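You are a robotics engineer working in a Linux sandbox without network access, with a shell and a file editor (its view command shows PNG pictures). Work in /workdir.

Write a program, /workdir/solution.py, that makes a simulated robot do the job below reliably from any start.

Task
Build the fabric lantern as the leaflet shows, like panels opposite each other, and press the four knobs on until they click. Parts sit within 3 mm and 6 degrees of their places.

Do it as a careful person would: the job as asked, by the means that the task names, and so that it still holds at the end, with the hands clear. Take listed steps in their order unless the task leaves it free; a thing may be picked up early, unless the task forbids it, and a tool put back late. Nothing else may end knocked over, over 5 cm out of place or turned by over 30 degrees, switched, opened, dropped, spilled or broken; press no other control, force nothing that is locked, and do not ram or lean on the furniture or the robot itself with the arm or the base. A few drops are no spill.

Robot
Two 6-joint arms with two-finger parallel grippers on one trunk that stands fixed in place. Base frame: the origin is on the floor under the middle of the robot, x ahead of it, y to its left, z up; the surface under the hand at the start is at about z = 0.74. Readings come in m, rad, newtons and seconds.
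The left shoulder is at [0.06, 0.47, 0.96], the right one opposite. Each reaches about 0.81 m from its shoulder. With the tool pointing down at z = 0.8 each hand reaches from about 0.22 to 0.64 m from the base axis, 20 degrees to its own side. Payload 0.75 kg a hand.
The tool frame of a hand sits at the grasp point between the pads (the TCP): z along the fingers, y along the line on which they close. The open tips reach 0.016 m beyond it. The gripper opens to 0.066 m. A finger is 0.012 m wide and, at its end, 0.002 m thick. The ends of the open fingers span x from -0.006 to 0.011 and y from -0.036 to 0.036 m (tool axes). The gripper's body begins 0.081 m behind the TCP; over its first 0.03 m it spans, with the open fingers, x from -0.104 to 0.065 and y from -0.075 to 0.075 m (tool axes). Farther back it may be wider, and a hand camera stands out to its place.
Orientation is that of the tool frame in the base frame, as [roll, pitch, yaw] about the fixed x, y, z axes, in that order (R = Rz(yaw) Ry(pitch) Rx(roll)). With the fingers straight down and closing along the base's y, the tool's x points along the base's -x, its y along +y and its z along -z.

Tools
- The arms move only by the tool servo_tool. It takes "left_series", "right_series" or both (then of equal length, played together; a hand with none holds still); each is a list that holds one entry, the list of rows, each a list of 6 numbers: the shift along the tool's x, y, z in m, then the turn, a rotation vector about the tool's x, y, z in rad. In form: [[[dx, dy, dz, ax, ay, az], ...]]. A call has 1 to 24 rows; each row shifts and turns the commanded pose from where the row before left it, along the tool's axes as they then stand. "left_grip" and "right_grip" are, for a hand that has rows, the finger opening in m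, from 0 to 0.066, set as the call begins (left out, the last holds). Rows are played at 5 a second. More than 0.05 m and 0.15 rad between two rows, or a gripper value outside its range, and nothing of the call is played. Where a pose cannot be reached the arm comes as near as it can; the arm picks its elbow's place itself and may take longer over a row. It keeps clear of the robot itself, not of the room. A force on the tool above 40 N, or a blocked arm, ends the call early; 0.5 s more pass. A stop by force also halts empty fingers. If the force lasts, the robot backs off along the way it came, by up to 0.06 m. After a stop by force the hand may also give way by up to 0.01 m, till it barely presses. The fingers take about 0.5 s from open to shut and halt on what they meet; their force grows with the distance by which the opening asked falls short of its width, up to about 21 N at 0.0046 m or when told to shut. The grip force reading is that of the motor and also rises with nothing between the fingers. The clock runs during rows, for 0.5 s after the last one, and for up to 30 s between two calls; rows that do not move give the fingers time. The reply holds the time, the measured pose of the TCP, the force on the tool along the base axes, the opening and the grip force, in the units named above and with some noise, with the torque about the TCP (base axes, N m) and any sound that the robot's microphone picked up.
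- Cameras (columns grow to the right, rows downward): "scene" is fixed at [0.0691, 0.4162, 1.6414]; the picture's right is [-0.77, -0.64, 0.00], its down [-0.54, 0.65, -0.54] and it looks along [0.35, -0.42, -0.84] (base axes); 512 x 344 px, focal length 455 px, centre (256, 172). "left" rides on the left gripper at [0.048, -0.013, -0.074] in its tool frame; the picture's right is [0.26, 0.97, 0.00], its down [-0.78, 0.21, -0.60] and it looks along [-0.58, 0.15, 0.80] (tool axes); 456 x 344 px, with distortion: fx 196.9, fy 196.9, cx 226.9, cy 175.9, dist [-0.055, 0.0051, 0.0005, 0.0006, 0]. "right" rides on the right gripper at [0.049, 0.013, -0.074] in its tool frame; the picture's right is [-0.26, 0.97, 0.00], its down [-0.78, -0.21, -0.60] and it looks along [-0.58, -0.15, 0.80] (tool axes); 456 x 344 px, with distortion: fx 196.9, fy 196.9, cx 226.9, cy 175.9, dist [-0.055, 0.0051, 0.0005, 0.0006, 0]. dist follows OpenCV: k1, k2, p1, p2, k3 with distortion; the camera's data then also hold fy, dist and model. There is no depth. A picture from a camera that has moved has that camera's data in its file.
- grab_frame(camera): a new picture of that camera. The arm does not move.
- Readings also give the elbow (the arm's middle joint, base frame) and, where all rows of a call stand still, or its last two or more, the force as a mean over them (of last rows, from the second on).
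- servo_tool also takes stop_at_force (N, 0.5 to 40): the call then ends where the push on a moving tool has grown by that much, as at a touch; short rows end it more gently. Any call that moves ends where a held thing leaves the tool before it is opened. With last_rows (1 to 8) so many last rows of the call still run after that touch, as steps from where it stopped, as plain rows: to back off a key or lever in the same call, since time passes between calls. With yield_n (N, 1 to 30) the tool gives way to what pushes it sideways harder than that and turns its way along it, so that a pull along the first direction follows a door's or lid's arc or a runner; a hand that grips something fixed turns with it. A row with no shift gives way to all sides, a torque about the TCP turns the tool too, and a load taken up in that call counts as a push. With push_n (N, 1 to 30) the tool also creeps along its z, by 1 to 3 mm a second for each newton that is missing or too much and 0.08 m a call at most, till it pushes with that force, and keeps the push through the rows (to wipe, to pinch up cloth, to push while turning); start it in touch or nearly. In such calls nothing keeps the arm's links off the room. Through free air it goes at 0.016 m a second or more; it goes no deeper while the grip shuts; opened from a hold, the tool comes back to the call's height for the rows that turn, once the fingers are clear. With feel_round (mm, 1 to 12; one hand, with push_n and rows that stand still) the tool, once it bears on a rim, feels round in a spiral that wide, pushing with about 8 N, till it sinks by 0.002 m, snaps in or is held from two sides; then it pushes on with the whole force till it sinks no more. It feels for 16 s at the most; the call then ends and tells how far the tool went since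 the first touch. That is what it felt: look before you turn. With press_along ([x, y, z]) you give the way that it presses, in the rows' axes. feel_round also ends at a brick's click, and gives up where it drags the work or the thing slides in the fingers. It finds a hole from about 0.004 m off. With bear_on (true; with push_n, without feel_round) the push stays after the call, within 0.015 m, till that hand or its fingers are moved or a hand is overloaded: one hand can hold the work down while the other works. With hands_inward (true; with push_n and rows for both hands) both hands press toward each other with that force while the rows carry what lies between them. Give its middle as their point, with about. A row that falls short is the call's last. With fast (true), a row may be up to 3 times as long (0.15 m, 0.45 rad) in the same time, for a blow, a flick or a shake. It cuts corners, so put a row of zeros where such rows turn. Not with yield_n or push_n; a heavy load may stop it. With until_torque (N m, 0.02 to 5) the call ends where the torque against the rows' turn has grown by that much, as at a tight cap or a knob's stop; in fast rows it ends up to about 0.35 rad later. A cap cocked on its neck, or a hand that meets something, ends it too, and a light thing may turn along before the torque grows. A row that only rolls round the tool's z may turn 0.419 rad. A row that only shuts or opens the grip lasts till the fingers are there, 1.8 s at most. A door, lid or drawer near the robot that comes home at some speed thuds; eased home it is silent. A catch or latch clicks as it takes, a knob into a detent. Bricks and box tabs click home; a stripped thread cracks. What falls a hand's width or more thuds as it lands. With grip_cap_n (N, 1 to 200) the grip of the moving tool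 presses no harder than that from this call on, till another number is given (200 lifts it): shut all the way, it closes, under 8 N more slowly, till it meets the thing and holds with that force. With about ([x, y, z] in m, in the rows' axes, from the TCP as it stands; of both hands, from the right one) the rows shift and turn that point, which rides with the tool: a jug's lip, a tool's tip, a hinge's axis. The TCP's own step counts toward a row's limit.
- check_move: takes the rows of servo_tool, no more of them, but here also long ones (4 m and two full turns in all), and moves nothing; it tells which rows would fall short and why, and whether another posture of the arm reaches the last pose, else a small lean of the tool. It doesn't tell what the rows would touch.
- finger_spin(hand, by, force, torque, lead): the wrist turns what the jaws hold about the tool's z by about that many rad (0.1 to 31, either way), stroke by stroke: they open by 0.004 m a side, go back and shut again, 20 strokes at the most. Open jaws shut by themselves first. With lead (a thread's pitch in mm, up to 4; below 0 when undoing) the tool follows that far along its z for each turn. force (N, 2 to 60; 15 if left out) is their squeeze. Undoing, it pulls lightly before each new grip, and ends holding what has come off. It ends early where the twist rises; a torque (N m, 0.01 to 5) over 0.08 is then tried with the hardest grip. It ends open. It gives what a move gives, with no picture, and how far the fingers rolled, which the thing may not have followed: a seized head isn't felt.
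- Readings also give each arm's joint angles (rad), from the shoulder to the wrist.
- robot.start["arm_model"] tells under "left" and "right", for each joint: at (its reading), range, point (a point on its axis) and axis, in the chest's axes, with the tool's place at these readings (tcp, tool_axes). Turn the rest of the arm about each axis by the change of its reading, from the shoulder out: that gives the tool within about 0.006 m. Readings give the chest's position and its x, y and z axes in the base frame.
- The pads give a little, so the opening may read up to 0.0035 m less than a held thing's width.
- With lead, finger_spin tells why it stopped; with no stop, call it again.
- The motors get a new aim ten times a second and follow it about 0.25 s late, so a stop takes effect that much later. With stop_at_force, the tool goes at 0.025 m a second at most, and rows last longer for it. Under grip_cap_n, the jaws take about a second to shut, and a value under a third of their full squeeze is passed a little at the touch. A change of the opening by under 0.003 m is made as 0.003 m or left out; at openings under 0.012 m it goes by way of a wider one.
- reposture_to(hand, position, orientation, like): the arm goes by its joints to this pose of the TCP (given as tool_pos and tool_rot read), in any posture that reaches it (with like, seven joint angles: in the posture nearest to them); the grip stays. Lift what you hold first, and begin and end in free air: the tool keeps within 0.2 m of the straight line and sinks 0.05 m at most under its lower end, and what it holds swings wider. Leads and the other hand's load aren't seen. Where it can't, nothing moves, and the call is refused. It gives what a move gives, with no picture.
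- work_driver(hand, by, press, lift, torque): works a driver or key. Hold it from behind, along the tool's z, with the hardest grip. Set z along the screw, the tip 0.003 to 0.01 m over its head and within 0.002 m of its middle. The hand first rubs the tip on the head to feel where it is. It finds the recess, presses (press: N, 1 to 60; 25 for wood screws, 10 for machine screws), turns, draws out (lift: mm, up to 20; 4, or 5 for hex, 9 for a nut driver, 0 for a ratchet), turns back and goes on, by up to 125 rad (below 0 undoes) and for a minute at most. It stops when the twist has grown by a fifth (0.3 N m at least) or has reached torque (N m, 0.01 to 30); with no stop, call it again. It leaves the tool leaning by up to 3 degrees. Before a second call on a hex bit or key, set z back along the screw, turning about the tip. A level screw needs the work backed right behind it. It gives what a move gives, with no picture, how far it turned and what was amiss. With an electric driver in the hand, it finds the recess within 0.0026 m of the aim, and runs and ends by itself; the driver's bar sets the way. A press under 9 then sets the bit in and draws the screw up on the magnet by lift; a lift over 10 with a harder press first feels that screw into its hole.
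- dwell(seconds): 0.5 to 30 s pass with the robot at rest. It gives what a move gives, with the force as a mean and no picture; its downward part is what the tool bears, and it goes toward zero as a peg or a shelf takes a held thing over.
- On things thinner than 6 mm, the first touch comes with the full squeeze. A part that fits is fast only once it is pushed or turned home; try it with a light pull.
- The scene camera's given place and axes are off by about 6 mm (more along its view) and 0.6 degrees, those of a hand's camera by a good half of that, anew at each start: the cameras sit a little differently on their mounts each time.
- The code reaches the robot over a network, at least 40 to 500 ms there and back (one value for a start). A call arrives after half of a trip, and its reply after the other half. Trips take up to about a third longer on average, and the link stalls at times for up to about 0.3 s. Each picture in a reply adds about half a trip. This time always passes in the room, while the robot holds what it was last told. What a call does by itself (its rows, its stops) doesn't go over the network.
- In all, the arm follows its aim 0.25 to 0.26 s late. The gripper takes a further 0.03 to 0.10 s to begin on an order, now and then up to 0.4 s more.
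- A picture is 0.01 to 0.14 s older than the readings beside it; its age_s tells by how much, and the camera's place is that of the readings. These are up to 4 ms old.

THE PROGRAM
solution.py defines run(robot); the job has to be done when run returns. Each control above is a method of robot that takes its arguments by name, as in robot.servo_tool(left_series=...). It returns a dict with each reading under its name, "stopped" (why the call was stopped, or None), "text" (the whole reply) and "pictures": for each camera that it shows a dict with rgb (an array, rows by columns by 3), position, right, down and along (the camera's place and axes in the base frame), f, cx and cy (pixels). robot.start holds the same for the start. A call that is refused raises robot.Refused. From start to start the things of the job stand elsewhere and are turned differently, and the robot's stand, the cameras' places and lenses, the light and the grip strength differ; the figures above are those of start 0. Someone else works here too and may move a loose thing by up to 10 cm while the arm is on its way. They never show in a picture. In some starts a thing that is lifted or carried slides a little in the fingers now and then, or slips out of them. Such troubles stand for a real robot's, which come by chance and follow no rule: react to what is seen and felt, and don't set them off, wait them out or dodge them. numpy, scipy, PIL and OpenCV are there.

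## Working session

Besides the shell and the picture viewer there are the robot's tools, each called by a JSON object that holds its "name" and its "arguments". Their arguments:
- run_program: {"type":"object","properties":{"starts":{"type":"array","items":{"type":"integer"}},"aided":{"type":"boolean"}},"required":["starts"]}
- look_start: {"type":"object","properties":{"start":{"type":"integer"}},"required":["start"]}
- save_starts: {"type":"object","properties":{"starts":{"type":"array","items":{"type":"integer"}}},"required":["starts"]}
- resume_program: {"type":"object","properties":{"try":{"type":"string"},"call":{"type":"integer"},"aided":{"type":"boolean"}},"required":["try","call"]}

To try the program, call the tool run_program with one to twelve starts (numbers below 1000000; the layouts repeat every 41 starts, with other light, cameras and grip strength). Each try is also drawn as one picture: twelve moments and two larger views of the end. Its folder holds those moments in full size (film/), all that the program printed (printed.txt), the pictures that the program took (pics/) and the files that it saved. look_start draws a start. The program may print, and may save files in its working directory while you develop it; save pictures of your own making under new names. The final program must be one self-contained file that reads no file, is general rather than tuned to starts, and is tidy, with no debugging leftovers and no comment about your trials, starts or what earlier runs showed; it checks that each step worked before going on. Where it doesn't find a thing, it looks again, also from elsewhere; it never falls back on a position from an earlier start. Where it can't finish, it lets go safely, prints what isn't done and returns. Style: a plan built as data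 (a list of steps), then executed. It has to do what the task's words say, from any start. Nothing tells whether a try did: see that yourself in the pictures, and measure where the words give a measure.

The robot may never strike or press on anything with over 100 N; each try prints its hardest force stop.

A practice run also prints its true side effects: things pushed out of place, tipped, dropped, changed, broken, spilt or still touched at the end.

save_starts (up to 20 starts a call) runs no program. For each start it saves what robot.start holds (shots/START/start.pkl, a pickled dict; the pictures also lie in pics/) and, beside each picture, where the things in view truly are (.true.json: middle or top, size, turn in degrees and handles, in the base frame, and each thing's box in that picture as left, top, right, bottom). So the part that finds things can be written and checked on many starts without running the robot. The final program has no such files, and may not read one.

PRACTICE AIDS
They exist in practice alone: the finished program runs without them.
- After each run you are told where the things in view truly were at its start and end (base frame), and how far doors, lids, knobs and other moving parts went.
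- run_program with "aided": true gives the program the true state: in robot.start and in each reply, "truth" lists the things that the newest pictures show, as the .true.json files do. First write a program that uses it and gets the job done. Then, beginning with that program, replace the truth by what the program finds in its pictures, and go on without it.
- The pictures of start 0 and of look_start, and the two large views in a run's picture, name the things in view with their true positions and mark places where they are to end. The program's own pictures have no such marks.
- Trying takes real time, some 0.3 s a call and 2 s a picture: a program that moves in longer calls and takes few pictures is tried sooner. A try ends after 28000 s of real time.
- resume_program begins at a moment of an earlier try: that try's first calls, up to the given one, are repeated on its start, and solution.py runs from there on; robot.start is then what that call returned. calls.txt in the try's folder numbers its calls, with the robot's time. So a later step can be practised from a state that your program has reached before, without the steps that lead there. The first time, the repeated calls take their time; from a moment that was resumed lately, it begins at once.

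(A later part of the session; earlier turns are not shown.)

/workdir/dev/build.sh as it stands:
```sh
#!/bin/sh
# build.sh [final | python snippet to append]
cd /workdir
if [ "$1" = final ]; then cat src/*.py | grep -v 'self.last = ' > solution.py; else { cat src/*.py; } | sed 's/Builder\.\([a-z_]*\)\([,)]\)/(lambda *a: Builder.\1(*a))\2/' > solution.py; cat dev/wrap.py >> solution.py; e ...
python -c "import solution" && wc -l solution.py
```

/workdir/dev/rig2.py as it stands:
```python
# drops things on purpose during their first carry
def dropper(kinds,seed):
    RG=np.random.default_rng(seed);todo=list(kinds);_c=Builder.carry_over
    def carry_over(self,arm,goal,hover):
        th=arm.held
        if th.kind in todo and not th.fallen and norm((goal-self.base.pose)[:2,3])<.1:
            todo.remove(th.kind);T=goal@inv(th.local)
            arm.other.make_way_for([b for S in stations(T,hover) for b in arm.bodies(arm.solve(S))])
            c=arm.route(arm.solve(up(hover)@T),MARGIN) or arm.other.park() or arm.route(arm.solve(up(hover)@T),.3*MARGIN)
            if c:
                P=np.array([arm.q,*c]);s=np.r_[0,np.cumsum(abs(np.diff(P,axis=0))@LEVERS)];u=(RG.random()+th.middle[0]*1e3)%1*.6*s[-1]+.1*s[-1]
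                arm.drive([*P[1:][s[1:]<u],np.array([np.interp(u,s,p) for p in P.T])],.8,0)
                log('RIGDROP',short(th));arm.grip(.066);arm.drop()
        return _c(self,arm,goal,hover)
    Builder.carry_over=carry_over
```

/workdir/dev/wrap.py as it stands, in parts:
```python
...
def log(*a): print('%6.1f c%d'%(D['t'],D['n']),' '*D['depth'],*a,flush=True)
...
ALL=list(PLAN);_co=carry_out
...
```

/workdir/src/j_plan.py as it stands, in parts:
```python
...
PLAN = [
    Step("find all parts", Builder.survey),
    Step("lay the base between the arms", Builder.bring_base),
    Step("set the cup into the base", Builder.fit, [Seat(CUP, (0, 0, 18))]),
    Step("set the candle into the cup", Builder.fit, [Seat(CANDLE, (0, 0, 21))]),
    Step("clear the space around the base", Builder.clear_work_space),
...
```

```bash
cd /workdir && cat src/e_finding.py src/f_world.py
```

```text
# ---------------------------------------------------------------------------------------- finding things

KIT = {TOP: 1, BASE: 1, POST_RACK: 1, PANEL_RACK: 1, CUP: 1, CANDLE: 1, KNOB: 4}
RIDERS = {POST_RACK: [Body(POST, pose((x * MM, 0, 24 * MM))) for x in (-78, -26, 26, 78)],
          PANEL_RACK: [Body(kind, pose((x * MM, 0, 6 * MM), (0, 0, QUARTER)))
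                       for kind, x in zip(2 * PANELS, (-72, -24, 24, 72))]}
AREA = np.array([[0.17, -0.66], [0.70, 0.56]])
GRID = np.array([[(x, y, TABLE) for y in np.arange(*AREA[:, 1], 0.025)] for x in np.arange(*AREA[:, 0], 0.025)])
CELLS = GRID.reshape(-1, 3)
BRINK = np.array([[(x, y, TABLE) for y in np.arange(-0.25, 0.15, 0.025)] for x in np.arange(0.2, 0.34, 0.004)])


def resting(kind, turn):
    """The pose in which a kind rests when turned so, with the middle of its body above the origin."""
    centred = turn @ pose(-kind.solids[0].middle)
    return up(-apply(centred, kind.solids[0].corners)[:, 2].min()) @ centred


POSTURES = {kind: [resting(kind, turn_y(quarters * QUARTER)) for quarters in ways]
            for kind, ways in ((POST, [1]), (CANDLE, [0, 1]), (CUP, [0, 1, 2]), (KNOB, [0, 1, 2]))}


class Template:
    """A resting shape in rough: groups of points of one material each, and a ring of table around them."""

    def __init__(self, kind, rest):
        self.kind, self.rest = kind, rest
        steps = np.linspace(-1, 1, 40) * (kind.radius + 0.012)
        spots = np.array(list(itertools.product(steps, steps, [0]))) + apply(rest, kind.middle) * [1, 1, 0]
        near, _, material, _, rough = cast([Body(kind, up(-50) @ rest)], spots - [0, 0, 50])
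        inner = spots[near > 0] + np.outer(50 - 50 / near[near > 0], [0, 0, 1])
        groups = [(m, inner[material[near > 0] == m]) for m in set(material[(near > 0) & (~rough | is_lying(rest))])]
        for rider in {rider for rider, _ in RIDERS.get(kind, ())}:
            groups.append((rider.solids[-1].material, [T[:3, 3] + [0, 0, z * MM] for z in range(70, 130, 5)
                                                       for other, T in RIDERS[kind] if other is rider]))
        distance = cdist(spots[:, :2], inner[:, :2])
        ring = np.flatnonzero(abs(distance.min(1) - 0.006 - 0.04 * kind.radius) < 0.002 + 0.02 * kind.radius)
        ring = RANDOM.choice(ring, 24, replace=False)
        raised = spots[ring] + inner[distance[ring].argmin(1)] * [0, 0, 1]
        self.points = np.vstack([spots[ring], raised, *(RANDOM.choice(points, 24) for _, points in groups)])
        self.materials = np.repeat([GREEN, GREEN, *(m for m, _ in groups)], 24)

    @staticmethod
    def placed(points, places):
        """Points of the shape when it lies at places, each given as x, y and yaw."""
        turned = (points[..., 0] + 1j * points[..., 1]) * np.exp(1j * places[..., 2])
        return np.stack(np.broadcast_arrays(turned.real + places[..., 0], turned.imag + places[..., 1],
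                                            points[..., 2] + TABLE), -1)

    def score(self, picture, camera, free, places):
        pixels = picture.project(np.float32(apply(inv(camera), self.placed(self.points, places[:, None]))))
        cue, bare = picture.cue(self.materials, pixels), sample(picture.cues[GREEN], pixels)
        cue = np.where(self.materials == GREEN, cue, 0.1 + 0.7 * cue + 0.2 * (1 - bare))
        cue = np.where(picture.shows(pixels) & (sample(free, pixels) > 0), cue, 0.35).reshape(len(places), -1, 24)
        ring, groups = cue[:, :2].max(1).mean(1), cue[:, 2:].mean(2)
        inside = np.all((places[:, :2] > AREA[0]) & (places[:, :2] < AREA[1]), 1)
        return inside * ring**0.4 * groups.prod(1) ** (0.6 / groups.shape[1])

    def guesses(self, picture, camera, free, most):
        """Poses on the table at which the shape covers free pixels of its colour, the best first."""
        material = self.kind.solids[0].material
        near_table = cv2.dilate(np.uint8(picture.cues[GREEN] > 0.6), np.ones((21, 21)))
        pixels = np.argwhere((picture.cues[material] > 0.6) & free & near_table)[:, ::-1]
        if len(pixels) < 12:
            return
        rays = picture.rays(RANDOM.choice(pixels, 2000)) @ camera[:3, :3].T
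        places = np.outer(RANDOM.uniform(-np.pi, np.pi, 2000), [0, 0, 1])
        anchors = self.placed(RANDOM.choice(self.points[self.materials == material], 2000), places) - camera[:3, 3]
        places[:, :2] = (rays * (anchors[:, 2:] / np.minimum(rays[:, 2:], -1e-3)) - anchors)[:, :2]
        scores = self.score(picture, camera, free, places)
        for _ in range(most):
            if scores.max() < 0.4:
                return
            place = places[scores.argmax()]
            scores[norm((places - place)[:, :2], axis=1) < 0.025] = 0
            for width in (0.2, 0.15, 0.1, 0.06, 0.03):
                tries = place + width * RANDOM.normal(size=(100, 3)) * [self.kind.radius, self.kind.radius, 1]
                tries[0] = place
                results = self.score(picture, camera, free, tries)
                place = tries[results > results.max() - 0.01].mean(0)
            if results.max() > 0.52:
                yield on_table(*place) @ self.rest


def groove_clues(picture, camera, bodies, T):
    """For each side of a post: +1 where a dark groove shows, -1 where the side is plain, else 0."""
    strips = MM * np.array([[9.2, y, z] for z in range(15, 136, 8) for y in np.linspace(-6, 6, 9)])
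    clues = np.zeros(4)
    for side in range(4):
        pixels, shows = in_view(picture, camera, bodies, apply(T @ turn_z(side * QUARTER), strips))
        pixels = pixels.reshape(-1, 9, 2)[shows.reshape(-1, 9).all(1)]
        if len(pixels) > 4:
            across = unit(pixels[-1, 4] - pixels[0, 4])[::-1] * [1, -1]
            if abs((pixels[:, -1] - pixels[:, 0]) @ across).mean() > 5.5:
                light = sample(picture.cues[LIGHT], pixels).mean(0)
                clues[side] = np.sign(min(light[:3].max(), light[6:].max()) - light[3:6].min() - 0.13)
    return clues


def fabric_clue(picture, camera, bodies, T):
    """Up to +1 where a panel's fabric shows red, down to -1 where it shows cream."""
    spots = MM * np.array(list(itertools.product(range(-24, 25, 12), (-1, 1), range(30, 115, 14))))
    pixels, shows = in_view(picture, camera, bodies, apply(T, spots))
    if shows.sum() < 10 or cv2.contourArea(cv2.convexHull(np.float32(pixels[shows]))) < 150:
        return 0
    return (sample(picture.cues[RED], pixels[shows]) - sample(picture.cues[CREAM], pixels[shows])).mean()


# ------------------------------------------------------------------------------------------------- world

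class World:
    """All frames with their joint covariance, and the things that are known to be there."""

    def __init__(self):
        self.covariance = np.zeros((0, 0))
        self.frames, self.things, self.arms = [], [], []
        self.templates = [Template(kind, np.eye(4)) for kind in KIT]
        self.templates += [Template(kind, rest) for kind, rests in POSTURES.items() for rest in rests if is_lying(rest)]
        self.lost_kinds = set()
        self.unseen = np.ones(len(CELLS))
        self.is_table, self.is_paper = np.zeros((2, len(CELLS)), bool)
        self.leaflet, self.brink_votes = CELLS[:0], np.zeros(len(BRINK))
        self.looks = 0

    def allot(self, frame, deviation):
        slot = slice(len(self.covariance), len(self.covariance) + len(deviation))
        self.covariance = np.pad(self.covariance, (0, len(deviation)))
        self.covariance[slot, slot] = np.diag(np.square(deviation))
        self.frames.append(frame)
        return slot

    def fade(self, frame, keep):
        self.covariance[frame.slot] *= keep
        self.covariance[:, frame.slot] *= keep

    def add(self, kind, parent, local, deviation, about=None):
        thing = Thing(self, kind, parent, local, np.zeros(6))
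        thing.loosen(deviation, about)
        self.things.append(thing)
        return thing

    def forget(self, thing):
        """Gives a thing up as lost; the search for it will begin around its last place."""
        self.things = [other for other in self.things if not other.rides_on(thing)]
        self.lost_kinds.add(thing.kind)
        self.unseen = np.maximum(self.unseen, 0.1 + np.exp(-(norm((CELLS - thing.middle)[:, :2], axis=1) / 0.13) ** 2))

    def all(self, *kinds):
        return [thing for thing in self.things if thing.kind in kinds]

    def bodies(self, *leave_out):
        return [thing.body for thing in self.things if not any(map(thing.rides_on, leave_out))]

    def relation(self, frame, viewer):
        """The frame's pose as the viewer has it, that pose's slopes by the state, and its covariance."""
        H = adjoint(inv(frame.pose)) @ (frame.motion() - viewer.motion())
        return inv(viewer.pose) @ frame.pose, H, H @ self.covariance @ H.T

    def absorb(self, frame, camera, match):
        """The Kalman update for a measured pose of the frame in the camera."""
        floor = np.diag(np.repeat([0.0005 * norm(match.pose[:3, 3]), 0.001], 3) ** 2)
        information = np.linalg.solve(np.eye(6) + match.information @ floor, match.information)
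        total = np.zeros(len(self.covariance))
        for _ in range(3):
            X, H, S = self.relation(frame, camera)
            gain = self.covariance @ H.T @ np.linalg.solve(np.eye(6) + information @ S, information)
            change = gain @ (twist_of(inv(X) @ match.pose) + H @ total) - total
            total += change
            for each in self.frames:
                each.correct(change[each.slot])
            if abs(change).max() < 0.004:
                break
        self.covariance -= gain @ (H @ self.covariance)
        self.covariance = (self.covariance + self.covariance.T) / 2

    def scene(self, arm, leave_out=None):
        """All that the arm's camera may see."""
        return [t.body for t in self.things if t is not leave_out] + arm.bodies()[:1] + arm.other.bodies()

    def matcher(self, arm, picture, kind, leave_out=None, riders=()):
        back = inv(arm.camera.pose)
        return Matcher(picture, kind, [Body(k, back @ T) for k, T in self.scene(arm, leave_out)], riders)

    def track(self, arm, picture, thing):
        """Measures a known thing anew, or counts a miss where it should show and does not."""
        if thing.kind in PANELS and not thing.identified:
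            self.read_fabric(arm, picture, thing)
        if thing.posture_unknown and not thing.parent:
            self.read_posture(arm, picture, thing)
        X, _, S = self.relation(thing, arm.camera)
        matcher = self.matcher(arm, picture, thing.kind, thing)
        searches = 3 if thing.holder else 1
        match = matcher.fit(X, S, searches)
        if match is None or match.count < 6:
            return
        if match.quality < 0.8 and not thing.seat:
            play, about = thing.play(6, 0.07)
            A = adjoint(inv(thing.pose) @ about) * play
            wider = matcher.fit(X, S + A @ A.T, searches)
            gain = (wider.quality - match.quality) * min(wider.count, match.count)
            if wider.quality > max(0.75, match.quality + 0.15) and gain > 4 and wider.share > 0.3 and wider.colour > 0.4:
                thing.loosen(play, about)
                match = wider
        if match.quality > 0.6 + 0.2 * (match.share < 0.3) and match.colour > 0.2:
            self.absorb(thing, arm.camera, match)
            thing.seen, thing.sightings, thing.misses = self.looks, thing.sightings + 1, 0
            if thing.kind is POST and not thing.identified and not thing.posture_unknown:
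                self.read_grooves(arm, picture, thing)
        elif match.colour < (0.35 if match.share > 0.5 else 0.15 * (match.count > 25)):
            there, _, gone = matcher.likeness(X)
            thing.misses += 2 if gone > there + 0.5 else 0.5 if there < 0.4 else 0.2

    def read_posture(self, arm, picture, thing):
        """Weighs the ways in which a fallen thing may lie by the edges and colours that bear them out."""
        body = apply(thing.pose, thing.kind.solids[0].middle)
        if norm(body - arm.camera.pose[:3, 3]) > 0.18 + 1.5 * thing.kind.radius:
            return
        yaws = thing.bearing + np.linspace(0, 2 * np.pi, 2 if thing.kind is POST else 16, endpoint=False)
        poses = [on_table(*body[:2], yaw) @ rest for rest in POSTURES[thing.kind] for yaw in (yaws if is_lying(rest) else [0])]
        matcher, votes = self.matcher(arm, picture, thing.kind, thing), []
        for T in poses:
            A = adjoint(inv(T) @ pose(body)) * spread(3, 1, 0.01, 0.1 * is_lying(T))
            match = matcher.fit(inv(arm.camera.pose) @ T, A @ A.T)
            if match is None or match.share < 0.7:
                return
            votes.append(match.count * (match.quality - 0.6) + 50 * matcher.likeness(match.pose)[1])
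        thing.posture_votes.append(votes)
        best = poses[np.sum(thing.posture_votes, 0).argmax()]
        thing.attach(None, spread(3, 0.1, 0.001, 0.15 * is_lying(best)), best, pose(body))

    def read_fabric(self, arm, picture, panel):
        panel.clues += fabric_clue(picture, arm.camera.pose, self.scene(arm), panel.pose)
        if abs(panel.clues[0]) > 0.2:
            panel.kind = RED_PANEL if panel.clues[0] > 0 else CREAM_PANEL
        panel.identified = abs(panel.clues[0]) > 0.9

    def read_grooves(self, arm, picture, post):
        clues = post.clues + groove_clues(picture, arm.camera.pose, self.scene(arm), post.pose)
        turns = max(range(4), key=lambda k: np.roll(clues, -k) @ [1, 1, -1, -1])
        post.rename_sides(turn_z(turns * QUARTER))
        post.clues = np.roll(clues, -turns)
        post.identified = min(post.clues[:2] - post.clues[2:]) > 0

    def unexplained(self, arm, picture, margin=3):
        """A mask of the pixels that show nothing known."""
        grid = np.dstack(np.meshgrid(*(np.arange(1.5, size, 4) for size in picture.size)))
        near = cast(self.matcher(arm, picture, None).others, picture.rays(grid.reshape(-1, 2)))[0]
        free = cv2.resize(np.uint8(near == 0).reshape(grid.shape[:2]), picture.size, interpolation=cv2.INTER_NEAREST)
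        return cv2.erode(free, np.ones((margin, margin)))

    def admit(self, arm, picture, kind, T):
        """Adds a thing near the guessed pose if the picture bears it out."""
        deviation = spread(3 + 0.06 * kind.radius / MM, 0.1, 0.001, 0.1 * (kind.folds > 0 or is_lying(T)))
        about = pose(apply(T, kind.middle))
        A, H = adjoint(inv(T) @ about) * deviation, adjoint(inv(T)) @ arm.camera.motion()
        matcher = self.matcher(arm, picture, kind, riders=RIDERS.get(kind, ()))
        X = inv(arm.camera.pose) @ T
        S = H @ self.covariance @ H.T + 100 * A @ A.T
        sideways = matcher.slopes(X, np.array([kind.middle] * 2), np.eye(2))
        held = np.vstack([sideways / norm(sideways @ A, axis=1)[:, None], 10 * adjoint(T)[5]])
        S -= S @ held.T @ np.linalg.solve(np.eye(3) + held @ S @ held.T, held @ S)
        match = matcher.fit(X, (S + S.T) / 2)
        least_outline, least_in_all = (max(0.87 - 0.004 * self.looks, 0.75), 1.42) if kind in RIDERS else (0.7, 1.6)
        if match is None or match.colour < least_outline or match.share < 0.5:
            return False
        within, around, _ = matcher.likeness(match.pose)
        if within + match.colour < least_in_all or around < 0.65:
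            return False
        if any(gap(Body(kind, T), t.body, 0) < -8 * MM or norm(t.middle - about[:3, 3]) < 0.018 for t in self.things):
            return False
        thing = self.add(kind, None, T, 10 * deviation * [1, 1, 0.1, 0.1, 0.1, 0.5], about)
        self.absorb(thing, arm.camera, match)
        thing.seen, thing.sightings = self.looks, 1
        thing.fallen, thing.bearing = kind in self.lost_kinds and kind in POSTURES, heading(thing.pose)
        for rider, local in RIDERS.get(kind, ()):
            lean = [0, 0, 0, 0.05 * (rider in PANELS), 0, 0]
            self.add(rider, thing, local, spread(1.2, 0.3, 0.004, 0.02) + lean)
        return True

    def discover(self, arm, picture):
        free = None
        for template in self.templates:
            missing = KIT.get(template.kind, 4) - len(self.all(template.kind))
            if missing > 0 and (template.kind in self.lost_kinds or not is_lying(template.rest)):
                free = self.unexplained(arm, picture) if free is None else free
                for T in template.guesses(picture, arm.camera.pose, free, missing + 2):
                    if missing and self.admit(arm, picture, template.kind, T):
                        missing, free = missing - 1, None

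    def observe(self, arm, picture):
        self.looks += 1
        if arm.opening > 15 * MM:
            X, _, S = self.relation(arm.hand, arm.camera)
            match = Matcher(picture, finger_shapes(FINGER_EDGES, arm.opening, False), []).fit(X, S)
            if match and match.colour > 0.4:
                arm.finger_looks += 1
                self.absorb(arm.hand, arm.camera, match._replace(information=match.information / arm.finger_looks))
        eye = arm.camera.pose[:3, 3]
        for thing in sorted(self.things, key=lambda t: norm(t.middle - eye) / t.kind.radius):
            self.track(arm, picture, thing)
        for thing in self.things:
            built_in = any(part.seat and part.rides_on(thing) for part in self.things)
            in_rack = thing.kind in RIDERS or thing.parent
            patience = min(1 + 2 * thing.sightings, 6) if in_rack else min(thing.sightings, 2)
            if thing.misses >= patience and not built_in and not thing.holder:
                self.forget(thing)
        self.discover(arm, picture)
        self.map_table(arm, picture)

    def map_table(self, arm, picture):
        pixels, shows = in_view(picture, arm.camera.pose, self.scene(arm), BRINK.reshape(-1, 3))
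        votes = (sample(picture.cues[GREEN], pixels) - 0.3) * shows / cdist(BRINK.reshape(-1, 3), [arm.camera.pose[:3, 3]])[:, 0] ** 2
        self.brink_votes = 0.95 * self.brink_votes + votes.reshape(len(BRINK), -1).sum(1)
        pixels, shows = in_view(picture, arm.camera.pose, self.scene(arm), CELLS)
        sharp, green = shows * sharpness(arm.camera.pose[:3, 3], CELLS), sample(picture.cues[GREEN], pixels)
        self.unseen *= 1 - sharp
        self.is_table |= shows & (green > 0.8)
        self.is_table &= (sharp < 0.5) | (green > 0.1)
        self.is_paper |= shows & (sample(picture.cues[WHITE], pixels) > 0.7)
        paper = np.uint8(self.is_paper & ~self.is_table & (CELLS[:, 0] > 0.55)).reshape(GRID.shape[:2])
        self.leaflet = GRID[cv2.morphologyEx(paper, cv2.MORPH_OPEN, np.ones((1, 3))) > 0]

    def shows_bare(self, arm, body):
        """Whether the arm's last picture shows bare table under and around a body; the map is corrected if not."""
        spots = apply(body.pose, RANDOM.choice(body.kind.points, 200)) + RANDOM.uniform(-0.012, 0.012, (200, 3))
        spots[:, 2] = TABLE
        pixels, shows = in_view(arm.picture, arm.camera.pose, self.scene(arm), spots)
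        hidden = sample(np.float32(self.unexplained(arm, arm.picture, 9)), pixels) < 1
        bare = np.mean(shows & ~hidden & (sample(arm.picture.cues[GREEN], pixels) < 0.2)) < 0.04
        self.is_table &= bare | (cdist(CELLS, spots).min(1) > 0.03)
        return bare

    @property
    def covered(self):
        """Which cells lie amid the table but under something."""
        table = np.uint8(self.is_table).reshape(GRID.shape[:2])
        return (cv2.morphologyEx(table, cv2.MORPH_CLOSE, np.ones((1, 15)), borderValue=0) > table).ravel() & ~self.is_paper

    @property
    def table_edge(self):
        """The x at which the table begins."""
        return BRINK[np.cumsum(self.brink_votes - 1e-6).argmin(), 0, 0]


def sharpness(eye, cells):
    """The chance that a small thing on these cells of the table is noticed from the eye."""
    return np.clip(2.2 - 4 * norm(cells - eye, axis=1), 0, 0.75)


class Room:
    """What a moving arm has to keep clear of: bodies, its stand, a floor, side walls and the leaning leaflet."""

    def __init__(self, world, bodies, floor=TABLE):
        self.bodies, self.floor, self.leaflet = [*bodies, Body(STAND, on_table(0, 0))], floor, world.leaflet[:, :2]
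        self.middles = np.array([apply(T, kind.middle) for kind, T in self.bodies])
        self.radii = np.array([kind.radius for kind, _ in self.bodies])

    def clearance(self, body, enough):
        points = apply(body.pose, body.kind.points)
        enough = min(enough, points[:, 2].min() - self.floor, SIDE_WALL - abs(points[:, 1]).max())
        feet = points[:, :2] - np.outer(points[:, 2] - TABLE, [0.55, 0])
        enough = min(enough, cdist(feet[feet[:, 0] > 0.53], self.leaflet).min(initial=1) - 0.015)
        distances = norm(self.middles - apply(body.pose, body.kind.middle), axis=1) - self.radii - body.kind.radius
        for number in np.flatnonzero(distances < max(enough, 0)):
            enough = gap(body, self.bodies[number], enough)
        return enough
```

```bash
cd /workdir && cat src/g_arm.py; sed -n 1,135p src/d_frames.py
```

```text
# -------------------------------------------------------------------------------------------------- arms

WANDER = spread(0.35, 0.35, 0.0015, 0.0015)
LEVERS = np.array([0.6, 0.6, 0.45, 0.3, 0.3, 0.11])
STIFFNESS = np.array([45, 250, 227, 45, 120, 18])
# By how much a command leads a falling and a rising joint, and how that grows with the joint's load.
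LEAD = 1e-3 * np.array([[-5, 0, 0, -2.6, -2, -4.3], [5, 0, 0, 2, 0.4, 6.3]])
LEAD_BY_LOAD = 1e-3 * np.array([[0, -4.4, -5.3, -18, -13, 0], [0, -1.1, -1.15, -18, -13, 0]])
LEAST_STROKE = 1e-3 * np.array([5, 5, 7, 3, 3, 8])
MARGIN = 0.015
ROW_GRAIN = np.repeat([0.1 * MM, np.radians(0.01)], 3)
STILL = [0.0] * 6
# In mm outward, sideways and up; most of the sideways swing is lost in the shoulder's friction.
STIRRING = [(-1.5, -6, -4), (1.5, -6, -4), (1.5, 6, -4), (-2, 6, -4), (-2, -6, -4), (0, 0, -4)]


class Linkage(Frame):
    """An arm's joints. Its state: the offsets of the joints and of the mount, flex under load, link lengths."""

    def __init__(self, world, side):
        deviation = [*[0.02] * 3, *[0.045] * 3, *spread(5, 5, 0.008, 0), 0, 0.0015, 0.003, 0.02, 0.02, 0, 1.5 * MM, 1.5 * MM]
        super().__init__(world, None, np.eye(4), deviation)
        self.side, self.q, self.errors, self.slopes = side, np.zeros(6), np.zeros(len(deviation)), None

    def mount(self, errors):
        return pose(shoulder(self.side)) @ nudge(errors[6:12]) @ pose(-shoulder(self.side))

    def offsets(self, q, errors):
        return errors[:6] + errors[12:18] * gravity_load(self.side, q)

    def frames(self, q, errors):
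        return self.mount(errors) @ arm_frames(self.side, q + self.offsets(q, errors), errors[18:])

    def solve(self, T):
        q = inverse(self.side, inv(self.mount(self.errors)) @ T, self.errors[18:])
        return q - self.offsets(q - self.errors[:6], self.errors)

    def move(self, q):
        self.q, self.slopes = q, None
        self.correct(0)

    def correct(self, change):
        self.errors += change
        self.local = self.frames(self.q, self.errors)[1]

    def own_motion(self):
        if self.slopes is None:
            self.slopes = derivative(lambda errors: self.frames(self.q, errors)[1], self.errors)
        return self.slopes


class Arm:
    """One arm. Joint angles q are as the motors read them; poses are where the hand truly is."""

    def __init__(self, robot, world, name):
        self.robot, self.world, self.name, self.side = robot, world, name, 1 if name == "left" else -1
        self.links = Linkage(world, self.side)
        self.flange = Frame(world, self.links, np.eye(4), spread(1, 1.5, 0.004, 0))
        self.hand = Frame(world, self.flange, np.eye(4), WANDER)
        self.read(robot.start)
        self.mount = inv(self.reading) @ self.camera_reading(robot.start["pictures"][name])
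        self.camera = Frame(world, self.hand, self.mount, spread(3, 4, 0.005, 0.005))
        self.picture, self.finger_looks, self.offset_sums = None, 0, 0.2 * np.eye(6, 7)
        self.command, self.way, self.extra_lead = None, np.zeros(6), np.zeros((2, 6))
        self.held, self.held_opening, self.clicks = None, 0, 0
        self.parking = inverse(self.side, pose((0.29, 0.45 * self.side, 1.08)) @ TOOL_DOWN)
        world.arms.append(self)

    @property
    def other(self):
        return next(arm for arm in self.world.arms if arm is not self)

    @property
    def q(self):
        return self.links.q

    def solve(self, T):
        return self.links.solve(T @ inv(self.flange.local @ self.hand.local))

    def bodies(self, q=None, opening=None):
        """Fingers, gripper and forearm."""
        fore, tool = self.links.frames(self.q if q is None else q, self.links.errors)
        hand = tool @ self.flange.local @ self.hand.local
        fingers = finger_hull(round((self.opening if opening is None else opening) / MM))
        return [Body(fingers, hand), Body(GRIPPER_BODY, hand), Body(FOREARM_SHAPE, fore)]

    # Sensing

    @staticmethod
    def camera_reading(data):
        axes = np.array([data["right"], data["down"], data["along"]]).T
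        return pose(data["position"], Rotation.from_matrix(axes).as_rotvec())

    def read(self, reply):
        """Merges the readings of the joints with those of the tool."""
        turn = Rotation.from_euler("xyz", reply[self.name + "_tool_rot"]).as_rotvec()
        q = np.delete(reply[self.name + "_joint angles"], 2)
        weights = np.repeat([3.5, 0.35], 3)
        J = weights[:, None] * derivative(functools.partial(forward, self.side), q)
        miss = weights * twist_of(inv(forward(self.side, q)) @ pose(reply[self.name + "_tool_pos"], turn))
        self.arrive(q + np.linalg.solve(J.T @ J + np.eye(6), J.T @ miss))
        self.reading, self.opening = forward(self.side, self.q), reply[self.name + "_opening"]

    def arrive(self, q):
        """Takes over joint angles. What the arm's model does not explain is forgotten as the arm moves on."""
        keep = 0.97 * np.exp(-norm(q - self.q) / 0.5)
        self.links.move(q)
        self.hand.local = nudge(keep * twist_of(self.hand.local))
        self.world.fade(self.hand, keep)
        self.hand.loosen(WANDER * np.sqrt(1 - keep**2), self.hand.pose @ up(-0.1))

    def see(self, data):
        """The camera's place is the finest reading of the arm, once its steady offset from the others is fitted."""
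        T = self.camera_reading(data) @ inv(self.mount)
        A = np.hstack([np.eye(3), T[:3, :3]])
        self.offset_sums += A.T @ np.column_stack([A, (T - self.reading)[:3, 3].clip(-3 * MM, 3 * MM)])
        offset = A @ np.linalg.solve(self.offset_sums[:, :6], self.offset_sums[:, 6])
        self.arrive(inverse(self.side, pose(-offset) @ T))
        self.picture = Picture(data, self.picture.table_colour if self.picture else (135, 152, 130))
        self.world.observe(self, self.picture)

    def photograph(self):
        return self.call("grab_frame", camera=self.name)["pictures"][self.name]

    def look(self):
        self.see(self.photograph())

    def load_has_turned(self):
        """Looks at the load alone, since an arm that bears on something is bent."""
        thing, before, was_seen = self.held, self.held.local, self.held.seen == self.world.looks
        self.world.looks += 1
        thing.loosen(*thing.play(1.5, 0.02))
        self.world.track(self, Picture(self.photograph(), self.picture.table_colour), thing)
        return (was_seen and thing.seen < self.world.looks) or tilt(inv(before) @ thing.local) > 0.045

    # Moving

    def lead(self, q, way):
        """How far the command must lead the joints to move them the given way: +1, -1, or 0 to stay."""
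        falling, rising = LEAD + LEAD_BY_LOAD * gravity_load(self.side, q) + self.extra_lead
        return falling + (rising - falling) * (way + 1) / 2

    def rows_to(self, command, pace=1.0):
        """The rows that take the command to the given one along a straight line of the joints."""
        for parts in itertools.count(1):
            T, rows = forward(self.side, self.command), np.zeros((parts, 6))
            for row, q in zip(rows, np.linspace(self.command, command, parts + 1)[1:]):
                row[:] = (twist_of(inv(T) @ forward(self.side, q)) / ROW_GRAIN).round() * ROW_GRAIN
                T = T @ nudge(row)
            if max(norm(rows[:, :3], axis=1).max() / 0.048, norm(rows[:, 3:], axis=1).max() / 0.145) < pace:
                self.command = inverse(self.side, T)
                return rows.tolist()

    def call(self, control, **arguments):
        try:
            return getattr(self.robot, control)(**arguments)
        except self.robot.Refused as refusal:
            raise Trouble(f"{control} was refused: {refusal}") from refusal

    def send(self, rows, **options):
        for first in range(0, len(rows), 24):
            reply = self.call("servo_tool", **{self.name + "_series": [rows[first:first + 24]]}, **options)
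            for arm in self.world.arms:
                arm.read(reply)
            self.clicks += "snap" in reply["text"] or "click" in reply["text"]
            cut_short = reply["stopped"] or "out of reach" in reply["text"]
            if cut_short:
                self.take_command()
            if self.held and self.opening < self.held_opening / 2:
                self.drop()
            if cut_short and np.any(rows):
                raise Trouble(f"the {self.name} arm was stopped: {reply['stopped'] or 'out of reach'}")

    def drop(self):
        thing, self.held = self.held, None
        self.world.forget(thing)
        raise Trouble(f"the {thing.kind.name} slipped out of the fingers")

    def take_command(self):
        """Sets the commanded pose outright, since rows only shift it."""
        self.command = self.q + self.lead(self.q, 0)
        T = forward(self.side, self.command)
        self.read(self.call("reposture_to", hand=self.name, position=T[:3, 3].tolist(),
                            orientation=Rotation.from_matrix(T[:3, :3]).as_euler("xyz").tolist(),
                            like=np.insert(self.command, 2, 0).tolist()))

    def drive(self, corners, pace, learning):
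        """Moves the joints through the corners, taking up their friction first wherever they turn round.

        The share `learning` of what they miss the goal by is added to their leads.
        """
        rows, start = [], self.q
        for goal in corners:
            before, self.way = self.way, np.where(abs(goal - start) > 0.002, np.sign(goal - start), self.way)
            if np.any(self.way != before) or (rows and pace > 0.5):
                rows += self.rows_to(start + self.lead(start, self.way))
            rows += self.rows_to(goal + self.lead(goal, self.way), pace)
            start = goal
        self.send(rows + [STILL])
        self.extra_lead += learning * (start - self.q).clip(-0.012, 0.012) * [self.way < 0, self.way > 0]

    def line_to(self, T, point):
        """The corners that take the hand to T and a point that rides on it along a straight line."""
        start, goal = self.hand.pose @ point, T @ point
        parts = 1 + int(norm(goal[:3, 3] - start[:3, 3]) / 0.022)
        corners = [self.solve(between(start, goal, (k + 1) / parts) @ inv(point)) for k in range(parts)]
        if np.any(abs(np.diff([self.q, *corners], axis=0)) > 0.7):
            raise Trouble("the way leads out of the arm's reach")
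        return corners

    def aim(self, T, point=GRIP_POINT, touching=False):
        corners = self.line_to(T, point)
        self.drive(corners, 0.08 if touching and len(corners) == 1 else 0.25, 0 if touching else 0.25)

    def settle(self, T, point, along, tolerance):
        """Comes to T by a short stroke along a direction, repeated until the point ends near enough to its line."""
        goal = self.solve(T)
        stroke = goal - self.solve(pose(-0.01 * along) @ T)
        stroke = np.copysign(np.maximum(abs(stroke), LEAST_STROKE), stroke)
        for learning in (0.4, 0.3, 0.3, 0.2):
            run_up = self.line_to(pose(-0.01 * along) @ T, point)[:-1]
            self.drive([*run_up, *(goal - share * stroke for share in (1, 0.6, 0.3, 0))], 0.25, learning)
            miss = ((self.hand.pose - T) @ point)[:3, 3]
            if norm(np.cross(miss, along)) < tolerance and abs(miss @ along) < 2 * MM:
                return

    def probe(self, drop):
        """Lowers the load onto a hole that far below it and, if it is blocked, stirs. Tells whether it went in.

        A blocked hand still reads as sinking by a third of the way, since the arm bends.
        """
        on_rim, outward = up(-drop) @ self.hand.pose, turn_z(-self.side * self.q[0])

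        def depth_after(offsets, pace):
            self.drive([self.solve(pose(shift) @ on_rim) for shift in apply(outward, offsets) * MM], pace, 0)
            return ((on_rim - self.hand.pose) @ self.held.local)[2, 3] / MM
        sinks = depth_after([(0, 0, -4)], 0.25) > 2.5 or depth_after(STIRRING, 0.5) > 2.2
        return sinks and depth_after([(0, 0, -9)], 0.1) > 5.4

    def push(self, T, force):
        """Presses down with the force; the hand is to stay at T."""
        q = self.solve(T)
        torque = -force * self.reading[2, :3] @ derivative(lambda q: forward(self.side, q) @ GRIP_POINT, q)[:3]
        self.way = np.clip(torque / STIFFNESS / 0.01, -1, 1)
        self.send(self.rows_to(q + self.lead(q, self.way) + torque / STIFFNESS, 0.15) + [STILL])

    def grip(self, opening):
        self.send([STILL], **{self.name + "_grip": float(opening)})

    # Finding a way

    def spare(self, room, q, enough, opening=None):
        """The room left around fingers, gripper, forearm and load, beyond what their shapes may be off."""
        bodies = self.bodies(q, opening)
        if self.held and opening is None:
            bodies.append(Body(self.held.kind, bodies[0].pose @ self.held.local))
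        return [room.clearance(body, enough + off) - off for body, off in zip(bodies, np.array([2, 7, 10, 2]) * MM)]

    def room(self):
        """Where things are still to be found, the arm stays above their height."""
        missing = [0.19 if kind in RIDERS else 0.06 for kind in (POST_RACK, PANEL_RACK, TOP, CANDLE)
                   if not self.world.all(kind)]
        return Room(self.world, self.world.bodies(self.hand) + self.other.bodies(), TABLE + max(missing, default=0))

    def posture_above(self, q):
        """A random posture near q, with the hand either drawn up and back or swung up by the shoulder."""
        if RANDOM.random() < 0.3:
            shift = RANDOM.normal([0, 0, 0.05], 0.025)
            return inverse(self.side, pose(shift) @ forward(self.side, q) @ up(RANDOM.uniform(-0.06, 0)))
        return q + RANDOM.uniform(0.1, 1) * RANDOM.normal([0, -0.5, 0.15, 0, 0, 0], [0.2, 0.2, 0.3, 0.1, 0.25, 0.2])

    def route(self, goal, margin):
        """The corners of a way to the goal that keeps the margin, except near a tight end; or None."""
        room, ends = self.room(), np.array([self.q, goal])
        at_ends = np.array([self.spare(room, q, 2 * margin) for q in ends]) - 2 * MM

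        @functools.lru_cache(maxsize=None)
        def is_free(a, b):
            gone, length = 0, abs(nodes[b] - nodes[a]) @ LEVERS
            while gone < length:
                q = nodes[a] + (nodes[b] - nodes[a]) * gone / length
                needed = (at_ends.T + 5 * margin * abs(ends - q) @ LEVERS).min(1, initial=margin)
                spare = (self.spare(room, q, 0.05) - needed).min()
                if spare < 0:
                    return False
                gone += spare + 0.8 * margin
            return True

        nodes = list(ends)
        for count in (0, 40, 80, 120):
            for end in RANDOM.choice(ends, count):
                q = self.posture_above(end)
                if within_limits(q) and min(self.spare(room, q, 2 * margin)) > margin:
                    nodes.append(q)
            lengths = cdist(nodes * LEVERS, nodes * LEVERS) + 0.1
            while (after := dijkstra(lengths, indices=1, return_predecessors=True)[1])[0] >= 0:
                path = [0]
                while path[-1] != 1:
                    path.append(after[path[-1]])
                blocked = next((edge for edge in zip(path, path[1:]) if not is_free(*sorted(edge))), None)
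                if blocked is None:
                    return [nodes[number] for number in path[1:]]
                lengths[blocked] = lengths[blocked[::-1]] = np.inf
        return None

    def travel(self, goal):
        corners = self.route(goal, MARGIN)
        if corners is None and not self.other.held and goal is not self.parking:
            self.other.park()
        corners = corners or self.route(goal, 0.7 * MARGIN) or self.route(goal, 0.25 * MARGIN)
        if corners is None:
            raise Trouble(f"the {self.name} arm has no free way")
        self.drive(corners, 0.8 if self.held else 1.0, 0.2)
        if np.sort(abs(self.q - goal))[-2] > 0.04:
            self.take_command()
            self.drive([goal], 0.25, 0)

    def park(self):
        if abs(self.q - self.parking).max() > 0.05:
            self.travel(self.parking)

    def make_way_for(self, bodies):
        if any(gap(own, body, 0.06) < 0.06 for own in self.bodies() for body in bodies):
            self.park()

# ------------------------------------------------------------------------------------- model of the scene

def spread(across, height, lean, yaw):
    """Standard deviations of a pose from lengths in mm and angles in rad."""
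    return np.array([across * MM, across * MM, height * MM, lean, lean, yaw])


class Frame:
    """A pose relative to a parent frame, with its share of the filter's state."""

    def __init__(self, world, parent, local, deviation):
        self.world, self.parent, self.local = world, parent, local
        self.slot = world.allot(self, deviation)

    @property
    def pose(self):
        return self.parent.pose @ self.local if self.parent else self.local

    def own_motion(self):
        return np.eye(6)

    def motion(self):
        """The frame's twist in the robot's base frame for each entry of the state."""
        J = self.parent.motion() if self.parent else np.zeros((6, len(self.world.covariance)))
        J[:, self.slot] = adjoint(self.pose) @ self.own_motion()
        return J

    def correct(self, change):
        self.local = self.local @ nudge(change)

    def rides_on(self, frame):
        return self is frame or (self.parent is not None and self.parent.rides_on(frame))

    def loosen(self, deviation, about=None):
        """Admits that the frame may have moved; the deviations hold in the world pose `about`."""
        A = np.diag(deviation) if about is None else adjoint(inv(self.pose) @ about) * deviation
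        self.world.covariance[self.slot, self.slot] += A @ A.T

    def attach(self, parent, deviation, local=None, about=None):
        """Makes the frame ride on a new parent, where it is now or at the given local pose."""
        if local is None:
            local = inv(parent.pose) @ self.pose if parent else self.pose
        self.parent, self.local = parent, local
        self.world.fade(self, 0)
        self.loosen(deviation, about)


class Thing(Frame):
    def __init__(self, world, kind, parent, local, deviation):
        super().__init__(world, parent, local, deviation)
        self.kind, self.seen, self.sightings, self.misses = kind, -1, 0, 0
        self.clues, self.identified = np.zeros(4), kind not in (POST, *PANELS)
        self.seat, self.fallen, self.bearing, self.posture_votes = None, False, 0.0, []

    @property
    def posture_unknown(self):
        return self.fallen and len(self.posture_votes) < 3

    @property
    def doubtful(self):
        return self.sightings < 2 or self.misses >= 1 or self.posture_unknown or not self.identified

    @property
    def middle(self):
        return apply(self.pose, self.kind.middle)

    @property
    def body(self):
        return Body(self.kind, self.pose)

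    @property
    def holder(self):
        return next((arm for arm in self.world.arms if arm.hand is self.parent), None)

    def rename_sides(self, turn):
        """Turns the frame within the thing, which stays where it is, and so does what rides on it."""
        A, P = adjoint(inv(turn)), self.world.covariance
        self.local = self.local @ turn
        P[self.slot] = A @ P[self.slot]
        P[:, self.slot] = P[:, self.slot] @ A.T
        for rider in self.world.things:
            if rider.parent is self:
                rider.local = inv(turn) @ rider.local

    def play(self, shift, turn):
        """Deviations for a move within the support, and the pose in which they hold."""
        if self.holder:
            return np.array([shift * MM, 0.05 * shift * MM, shift * MM, 0.2 * turn, 2 * turn, 0.2 * turn]), self.parent.pose @ GRIP_POINT
        if self.parent:
            return spread(shift, shift, turn, turn * (self.kind.folds > 0)), self.pose @ pose(self.kind.middle)
        return spread(shift, 0, 0, turn * (self.kind.folds > 0 or is_lying(self.pose))), pose(self.middle)


Outline = namedtuple("Outline", "points directions materials weights share")
Match = namedtuple("Match", "pose information quality colour count share surprise")


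def cast(bodies, rays):
    """What rays from the origin meet first: its nearness, body, material, normal and roughness."""
    count = len(rays)
    near, owner, material = np.zeros(count), np.full(count, -1), np.full(count, GREEN)
    normal, rough = np.zeros((count, 3)), np.zeros(count, bool)
    directions = unit(rays)
    for number, (kind, T) in enumerate(bodies):
        eye = inv(T)[:3, 3]
        for solid in kind.solids:
            middle = apply(T, solid.middle)
            tangent = middle @ middle - solid.radius**2
            some = np.flatnonzero(directions @ middle > (np.sqrt(tangent) if tangent > 0 else -1))
            if len(some):
                nearness, normals = solid.hit(eye, rays[some] @ T[:3, :3])
                first = nearness > near[some]
                some = some[first]
                near[some], normal[some] = nearness[first], normals[first] @ T[:3, :3].T
                owner[some], material[some], rough[some] = number, solid.material, solid.rough
    return near, owner, material, normal, rough


def in_view(picture, camera, bodies, points):
    """The pixels of points for a camera pose, and whether each of them shows."""
    back = inv(camera)
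    points = apply(back, points)
    pixels = picture.project(points)
    shows = picture.shows(pixels, 8) & (points[:, 2] > 0.02)
    shows[shows] = cast([Body(kind, back @ T) for kind, T in bodies], points[shows])[0] < 1.001
    return pixels, shows


def best_draw(score, slopes, start, widest, finest):
    """The draw from a standard normal distribution with the best score(draws, width), in ever narrower rounds.

    The slopes tell how far a draw moves the points of an outline; widths are such moves in pixels.
    """
    best, width = start[None], min(norm(slopes) / np.sqrt(len(slopes)) * 2, widest)
```

```bash
cd /workdir && cat dev/wrap.py; cat dev/sum.sh; tail -3 solution.py
```

```text
# ==== dev wrapper ====
import pickle,sys,time,os,traceback
np.set_printoptions(suppress=True,linewidth=220,precision=1)
D=dict(t=0,n=0,depth=0,rec=[],b=None,pic=0,moves=[],truth=[]);FITS=[]
def log(*a): print('%6.1f c%d'%(D['t'],D['n']),' '*D['depth'],*a,flush=True)
def strip(o): return {k:({h:{a:b for a,b in d.items() if a!='rgb'} for h,d in v.items()} if k=='pictures' and v else v) for k,v in o.items()}
class Rec:
    def __init__(s,robot): s.r=robot;s.start=robot.start;s.Refused=robot.Refused;D['rec'].append(('start',{},robot.start))
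    def __getattr__(s,n):
        def f(**k):
            o=getattr(s.r,n)(**k);D['n']+=1;D['t']=o.get('t',D['t']);D['rec'].append((n,k,strip(o)));D['last']=o
            if o.get('truth'): D['truth']=o['truth']
            for line in o['text'].split('\n'):
                if any(x in line.lower() for x in('click','thud','sound','out of reach','stopped','heard','microphone','left the')): log('TEXT',line[:260])
            if o.get('stopped'): log('STOPPED',o['stopped'])
            return o
        return f
def short(x):
    if isinstance(x,Thing): return x.kind.name+str((x.middle*1e3).round())
    if isinstance(x,Carry): return '%s %s cost %.1f lean %.0f goal %s'%(short(x.thing),x.arm.name,x.cost,180-np.degrees(tilt(x.grasp)),(x.goal.pose[:3,3]*1e3).round())
    if isinstance(x,(Arm,Kind)): return x.name
    if isinstance(x,Seat): return x.kind.name+str(x.local[:3,3]*1e3)
    if isinstance(x,(int,float,str,bool)): return str(x)
    return ''
def trace(c,*names):
    for n in names:
        if not hasattr(c,n): continue
        def mk(n,f,static):
            def g(*a,**k):
                log('>'+n,*[short(x) for x in a]);D['depth']+=1
                try: return f(*a,**k)
                finally: D['depth']-=1
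            return staticmethod(g) if static else g
        setattr(c,n,mk(n,getattr(c,n),isinstance(c.__dict__[n],staticmethod)))
def after(c,n):
    def deco(h):
        f=getattr(c,n)
        setattr(c,n,lambda *a,**k:h(f,*a,**k))
    return deco
def offs():
    if 'ins' not in D: return ''
    th,base,local=D['ins'];return 'OFF %s'%(twist_of(inv(base.pose@local)@th.pose)*1e3)
@after(Builder,'__init__')
def _(f,s,*a): D['b']=s;f(s,*a)
@after(Builder,'insert')
def _(f,s,th,base,local,*a,**k): D['ins']=th,base,local;return f(s,th,base,local,*a,**k)
@after(Builder,'place')
def _(f,s,*a):
    try: return f(s,*a)
    finally: D.pop('ins',0)
@after(Matcher,'refine')
def _(f,s,*a):
    m=f(s,*a);s.all.append((m,s.last));return m
@after(Matcher,'fit')
def _(f,s,*a,**k):
    s.all=[];m=f(s,*a,**k)
    if m: o,ok=next(l for x,l in s.all if x is m);FITS.append((s.kind,m,o,ok*o.weights.sum()/o.weights>.6,s.picture.project(apply(m.pose,o.points))))
    return m
def overlay(rgb,fits,s=2):
    im=cv2.resize((255*(rgb[...,::-1]/255.)**.75).astype('u1'),None,fx=s,fy=s,interpolation=cv2.INTER_CUBIC)
    for k,m,o,f,px in fits:
        for u,ok,mat in zip(px,f,o.materials):
            cv2.circle(im,tuple(int(round(x)) for x in((u+.5)*s-.5)),1,((255,255,0) if mat==LIGHT else (0,255,0)) if ok else (255,0,255),-1)
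        cv2.putText(im,'%s %.2f'%(k.name[:3],m.quality),tuple(int(x) for x in px.mean(0)*s),0,.45,(0,255,255))
    return im
@after(World,'track')
def _(f,s,arm,p,th):
    n=len(FITS);f(s,arm,p,th)
    if FITS[n:]:
        best=max(FITS[n:],key=lambda x:x[1].quality);D['shown'].append(best)
        D['q'].append('%s%s%s:%s'%('*'*bool(th.holder),th.kind.name[:3] if 'rack' not in th.kind.name else 'RK','' if th.seen==s.looks else '!','/'.join('%.0f'%(100*x[1].quality) for x in FITS[n:])))
@after(World,'admit')
def _(f,s,*a):
    n=len(s.things);r=f(s,*a)
    if r: log('FOUND',short(s.things[n]),'tilt %.0f'%np.degrees(tilt(s.things[n].pose)));D['shown'].append(FITS[-1])
    return r
@after(Arm,'see')
def _(f,s,d):
    FITS.clear();D['q']=[];D['shown']=[];f(s,d)
    log('look',s.name[0],offs(),' '.join(D['q']))
    if not D.get('quiet'): cv2.imwrite('o%04d%s.jpg'%(D['n'],s.name[0]),overlay(d['rgb'],D['shown']),[1,88])
@after(Builder,'look_at_load')
def _(f,s,*a):
    f(s,*a)
    if 'ins' in D: log('again',offs(),*D['q'][-2:])
@after(Arm,'send')
def _(f,s,rows,**k):
    q0=s.q
    try: f(s,rows,**k)
    finally:
        o=D['last'];log('move',s.name[0],len(rows),(s.hand.pose@GRIP_POINT)[:3,3]*1e3,'F',np.array(o[s.name+'_wrist_force']),'open %.1f'%(s.opening*1e3),offs() if s.held else '')
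@after(Arm,'drive')
def _(f,s,corners,pace,learning,**k):
    st=([s.q]+list(corners))[-2];f(s,corners,pace,learning,**k)
    D['moves'].append((s.side,st,corners[-1],s.command,s.q,learning==0,pace,s.held and s.held.kind.name,D['n'],s.way,learning))
trace(Builder,'scan','examine','survey','seize','let_go','set_aside','put_back','carry_over','bring_base','clear_work_space','fit','insert','press','withdraw','post_watcher')
trace(Arm,'park','push','take_command','drop');trace(World,'forget')
def shared():
    S={k:v for k,v in globals().items() if isinstance(v,(Kind,type)) and getattr(v,'__module__',None)==Kind.__module__}
    S.update({'seat %s %s'%(a.kind.name,(a.local.round(3)+0.).tolist()):a for st in ALL for a in st.arguments if isinstance(a,Seat)});return S
def dump(b,name):
    ids={id(v):k for k,v in shared().items()};ids[id(b.world.templates)]='templates'
    class P(pickle.Pickler):
        def persistent_id(s,o):
            if isinstance(o,Rec): return 'robot'
            if isinstance(o,np.ndarray) and o.dtype==np.float32 and o.size>1e5: return 'none'
            return ids.get(id(o))
    P(open(name,'wb')).dump(b)
def undump(name,robot):
    S=shared();S.update(robot=robot,none=None,templates=World().templates)
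    class U(pickle.Unpickler):
        def persistent_load(s,k): return S[k]
    D['b']=U(open(name,'rb')).load();return D['b']
ALL=list(PLAN);_co=carry_out
def carry_out(b,step):
    log('=====',step.text);dump(b,'ck%d.pkl'%D['n']);return _co(b,step)
def resume(runname,call,first,last=None):
    i=lambda t:next(k for k,s in enumerate(ALL) if t in s.text)
    PLAN[:]=ALL[i(first):i(last)+1]+ALL[-1:] if last else ALL[i(first):]
    def init(s,r): s.__dict__=undump('/workdir/runs/%s/ck%d.pkl'%(runname,call),r).__dict__;D['b']=s;D['n']=call
    Builder.__init__=init
_run=run
def run(robot):
    out=sys.stdout;sys.stdout=open('log.txt','w');t=time.time()
    try: _run(Rec(robot))
    except Exception: traceback.print_exc(file=sys.stdout)
    finally:
        log('real %.0f cpu %.0f'%(time.time()-t,time.process_time()));pickle.dump((D['rec'],D['moves']),open('rec2.pkl','wb'));sys.stdout=out
LIMIT=[3000]
@after(Arm,'call')
def _(f,s,*a,**k):
    if D['t']>LIMIT[0]: raise RuntimeError('time cap')
    return f(s,*a,**k)
#!/bin/sh
for d in /workdir/runs/$1_start*; do echo "## $(basename $d) $(tail -1 $d/log.txt | sed 's/  */ /g')"
[ -n "$2" ] && grep ===== $d/log.txt | awk '{printf "%s:%s%s ",$2,substr($4,1,3),substr($5=="the"?$6:$5,1,3)} END{print ""}'
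grep -E 'TEXT|>forget|>put_back|^[A-Za-z]' $d/log.txt | sed -E 's/^ *[0-9.]* //; s/  */ /g; s/TEXT //; s/ \(the readings.*//; s/; the commanded.*//; s/the force on the tool passed its limit/FORCE/; s/stopped in row [0-9]+ //; s/(Not done: [^;]*);.*/\1/' | cut -c1-110 | uniq | tr '\n' '|'; echo; done
        return _c(self,arm,goal,hover)
    Builder.carry_over=carry_over
dropper([CUP,CANDLE,POST,POST,KNOB,KNOB,KNOB],1);ATTEMPTS=4;LIMIT[0]=2400
```

```bash
cd /workdir && cat >> dev/rig2.py <<'EOF'
def short_plan():
    PLAN[:]=[s for s in ALL if not any(w in s.text for w in ('panel','top frame','press','check'))]
    global carry_out
    co=carry_out
    def carry_out(b,step):
        if co(b,step): log('FAILED',step.text);print('Failed',step.text)
EOF
dev/build.sh "$(cat dev/rig2.py)
dropper([CANDLE,POST,KNOB,KNOB],1);short_plan();ATTEMPTS=4;LIMIT[0]=2000"
```

```text
2273 solution.py
```

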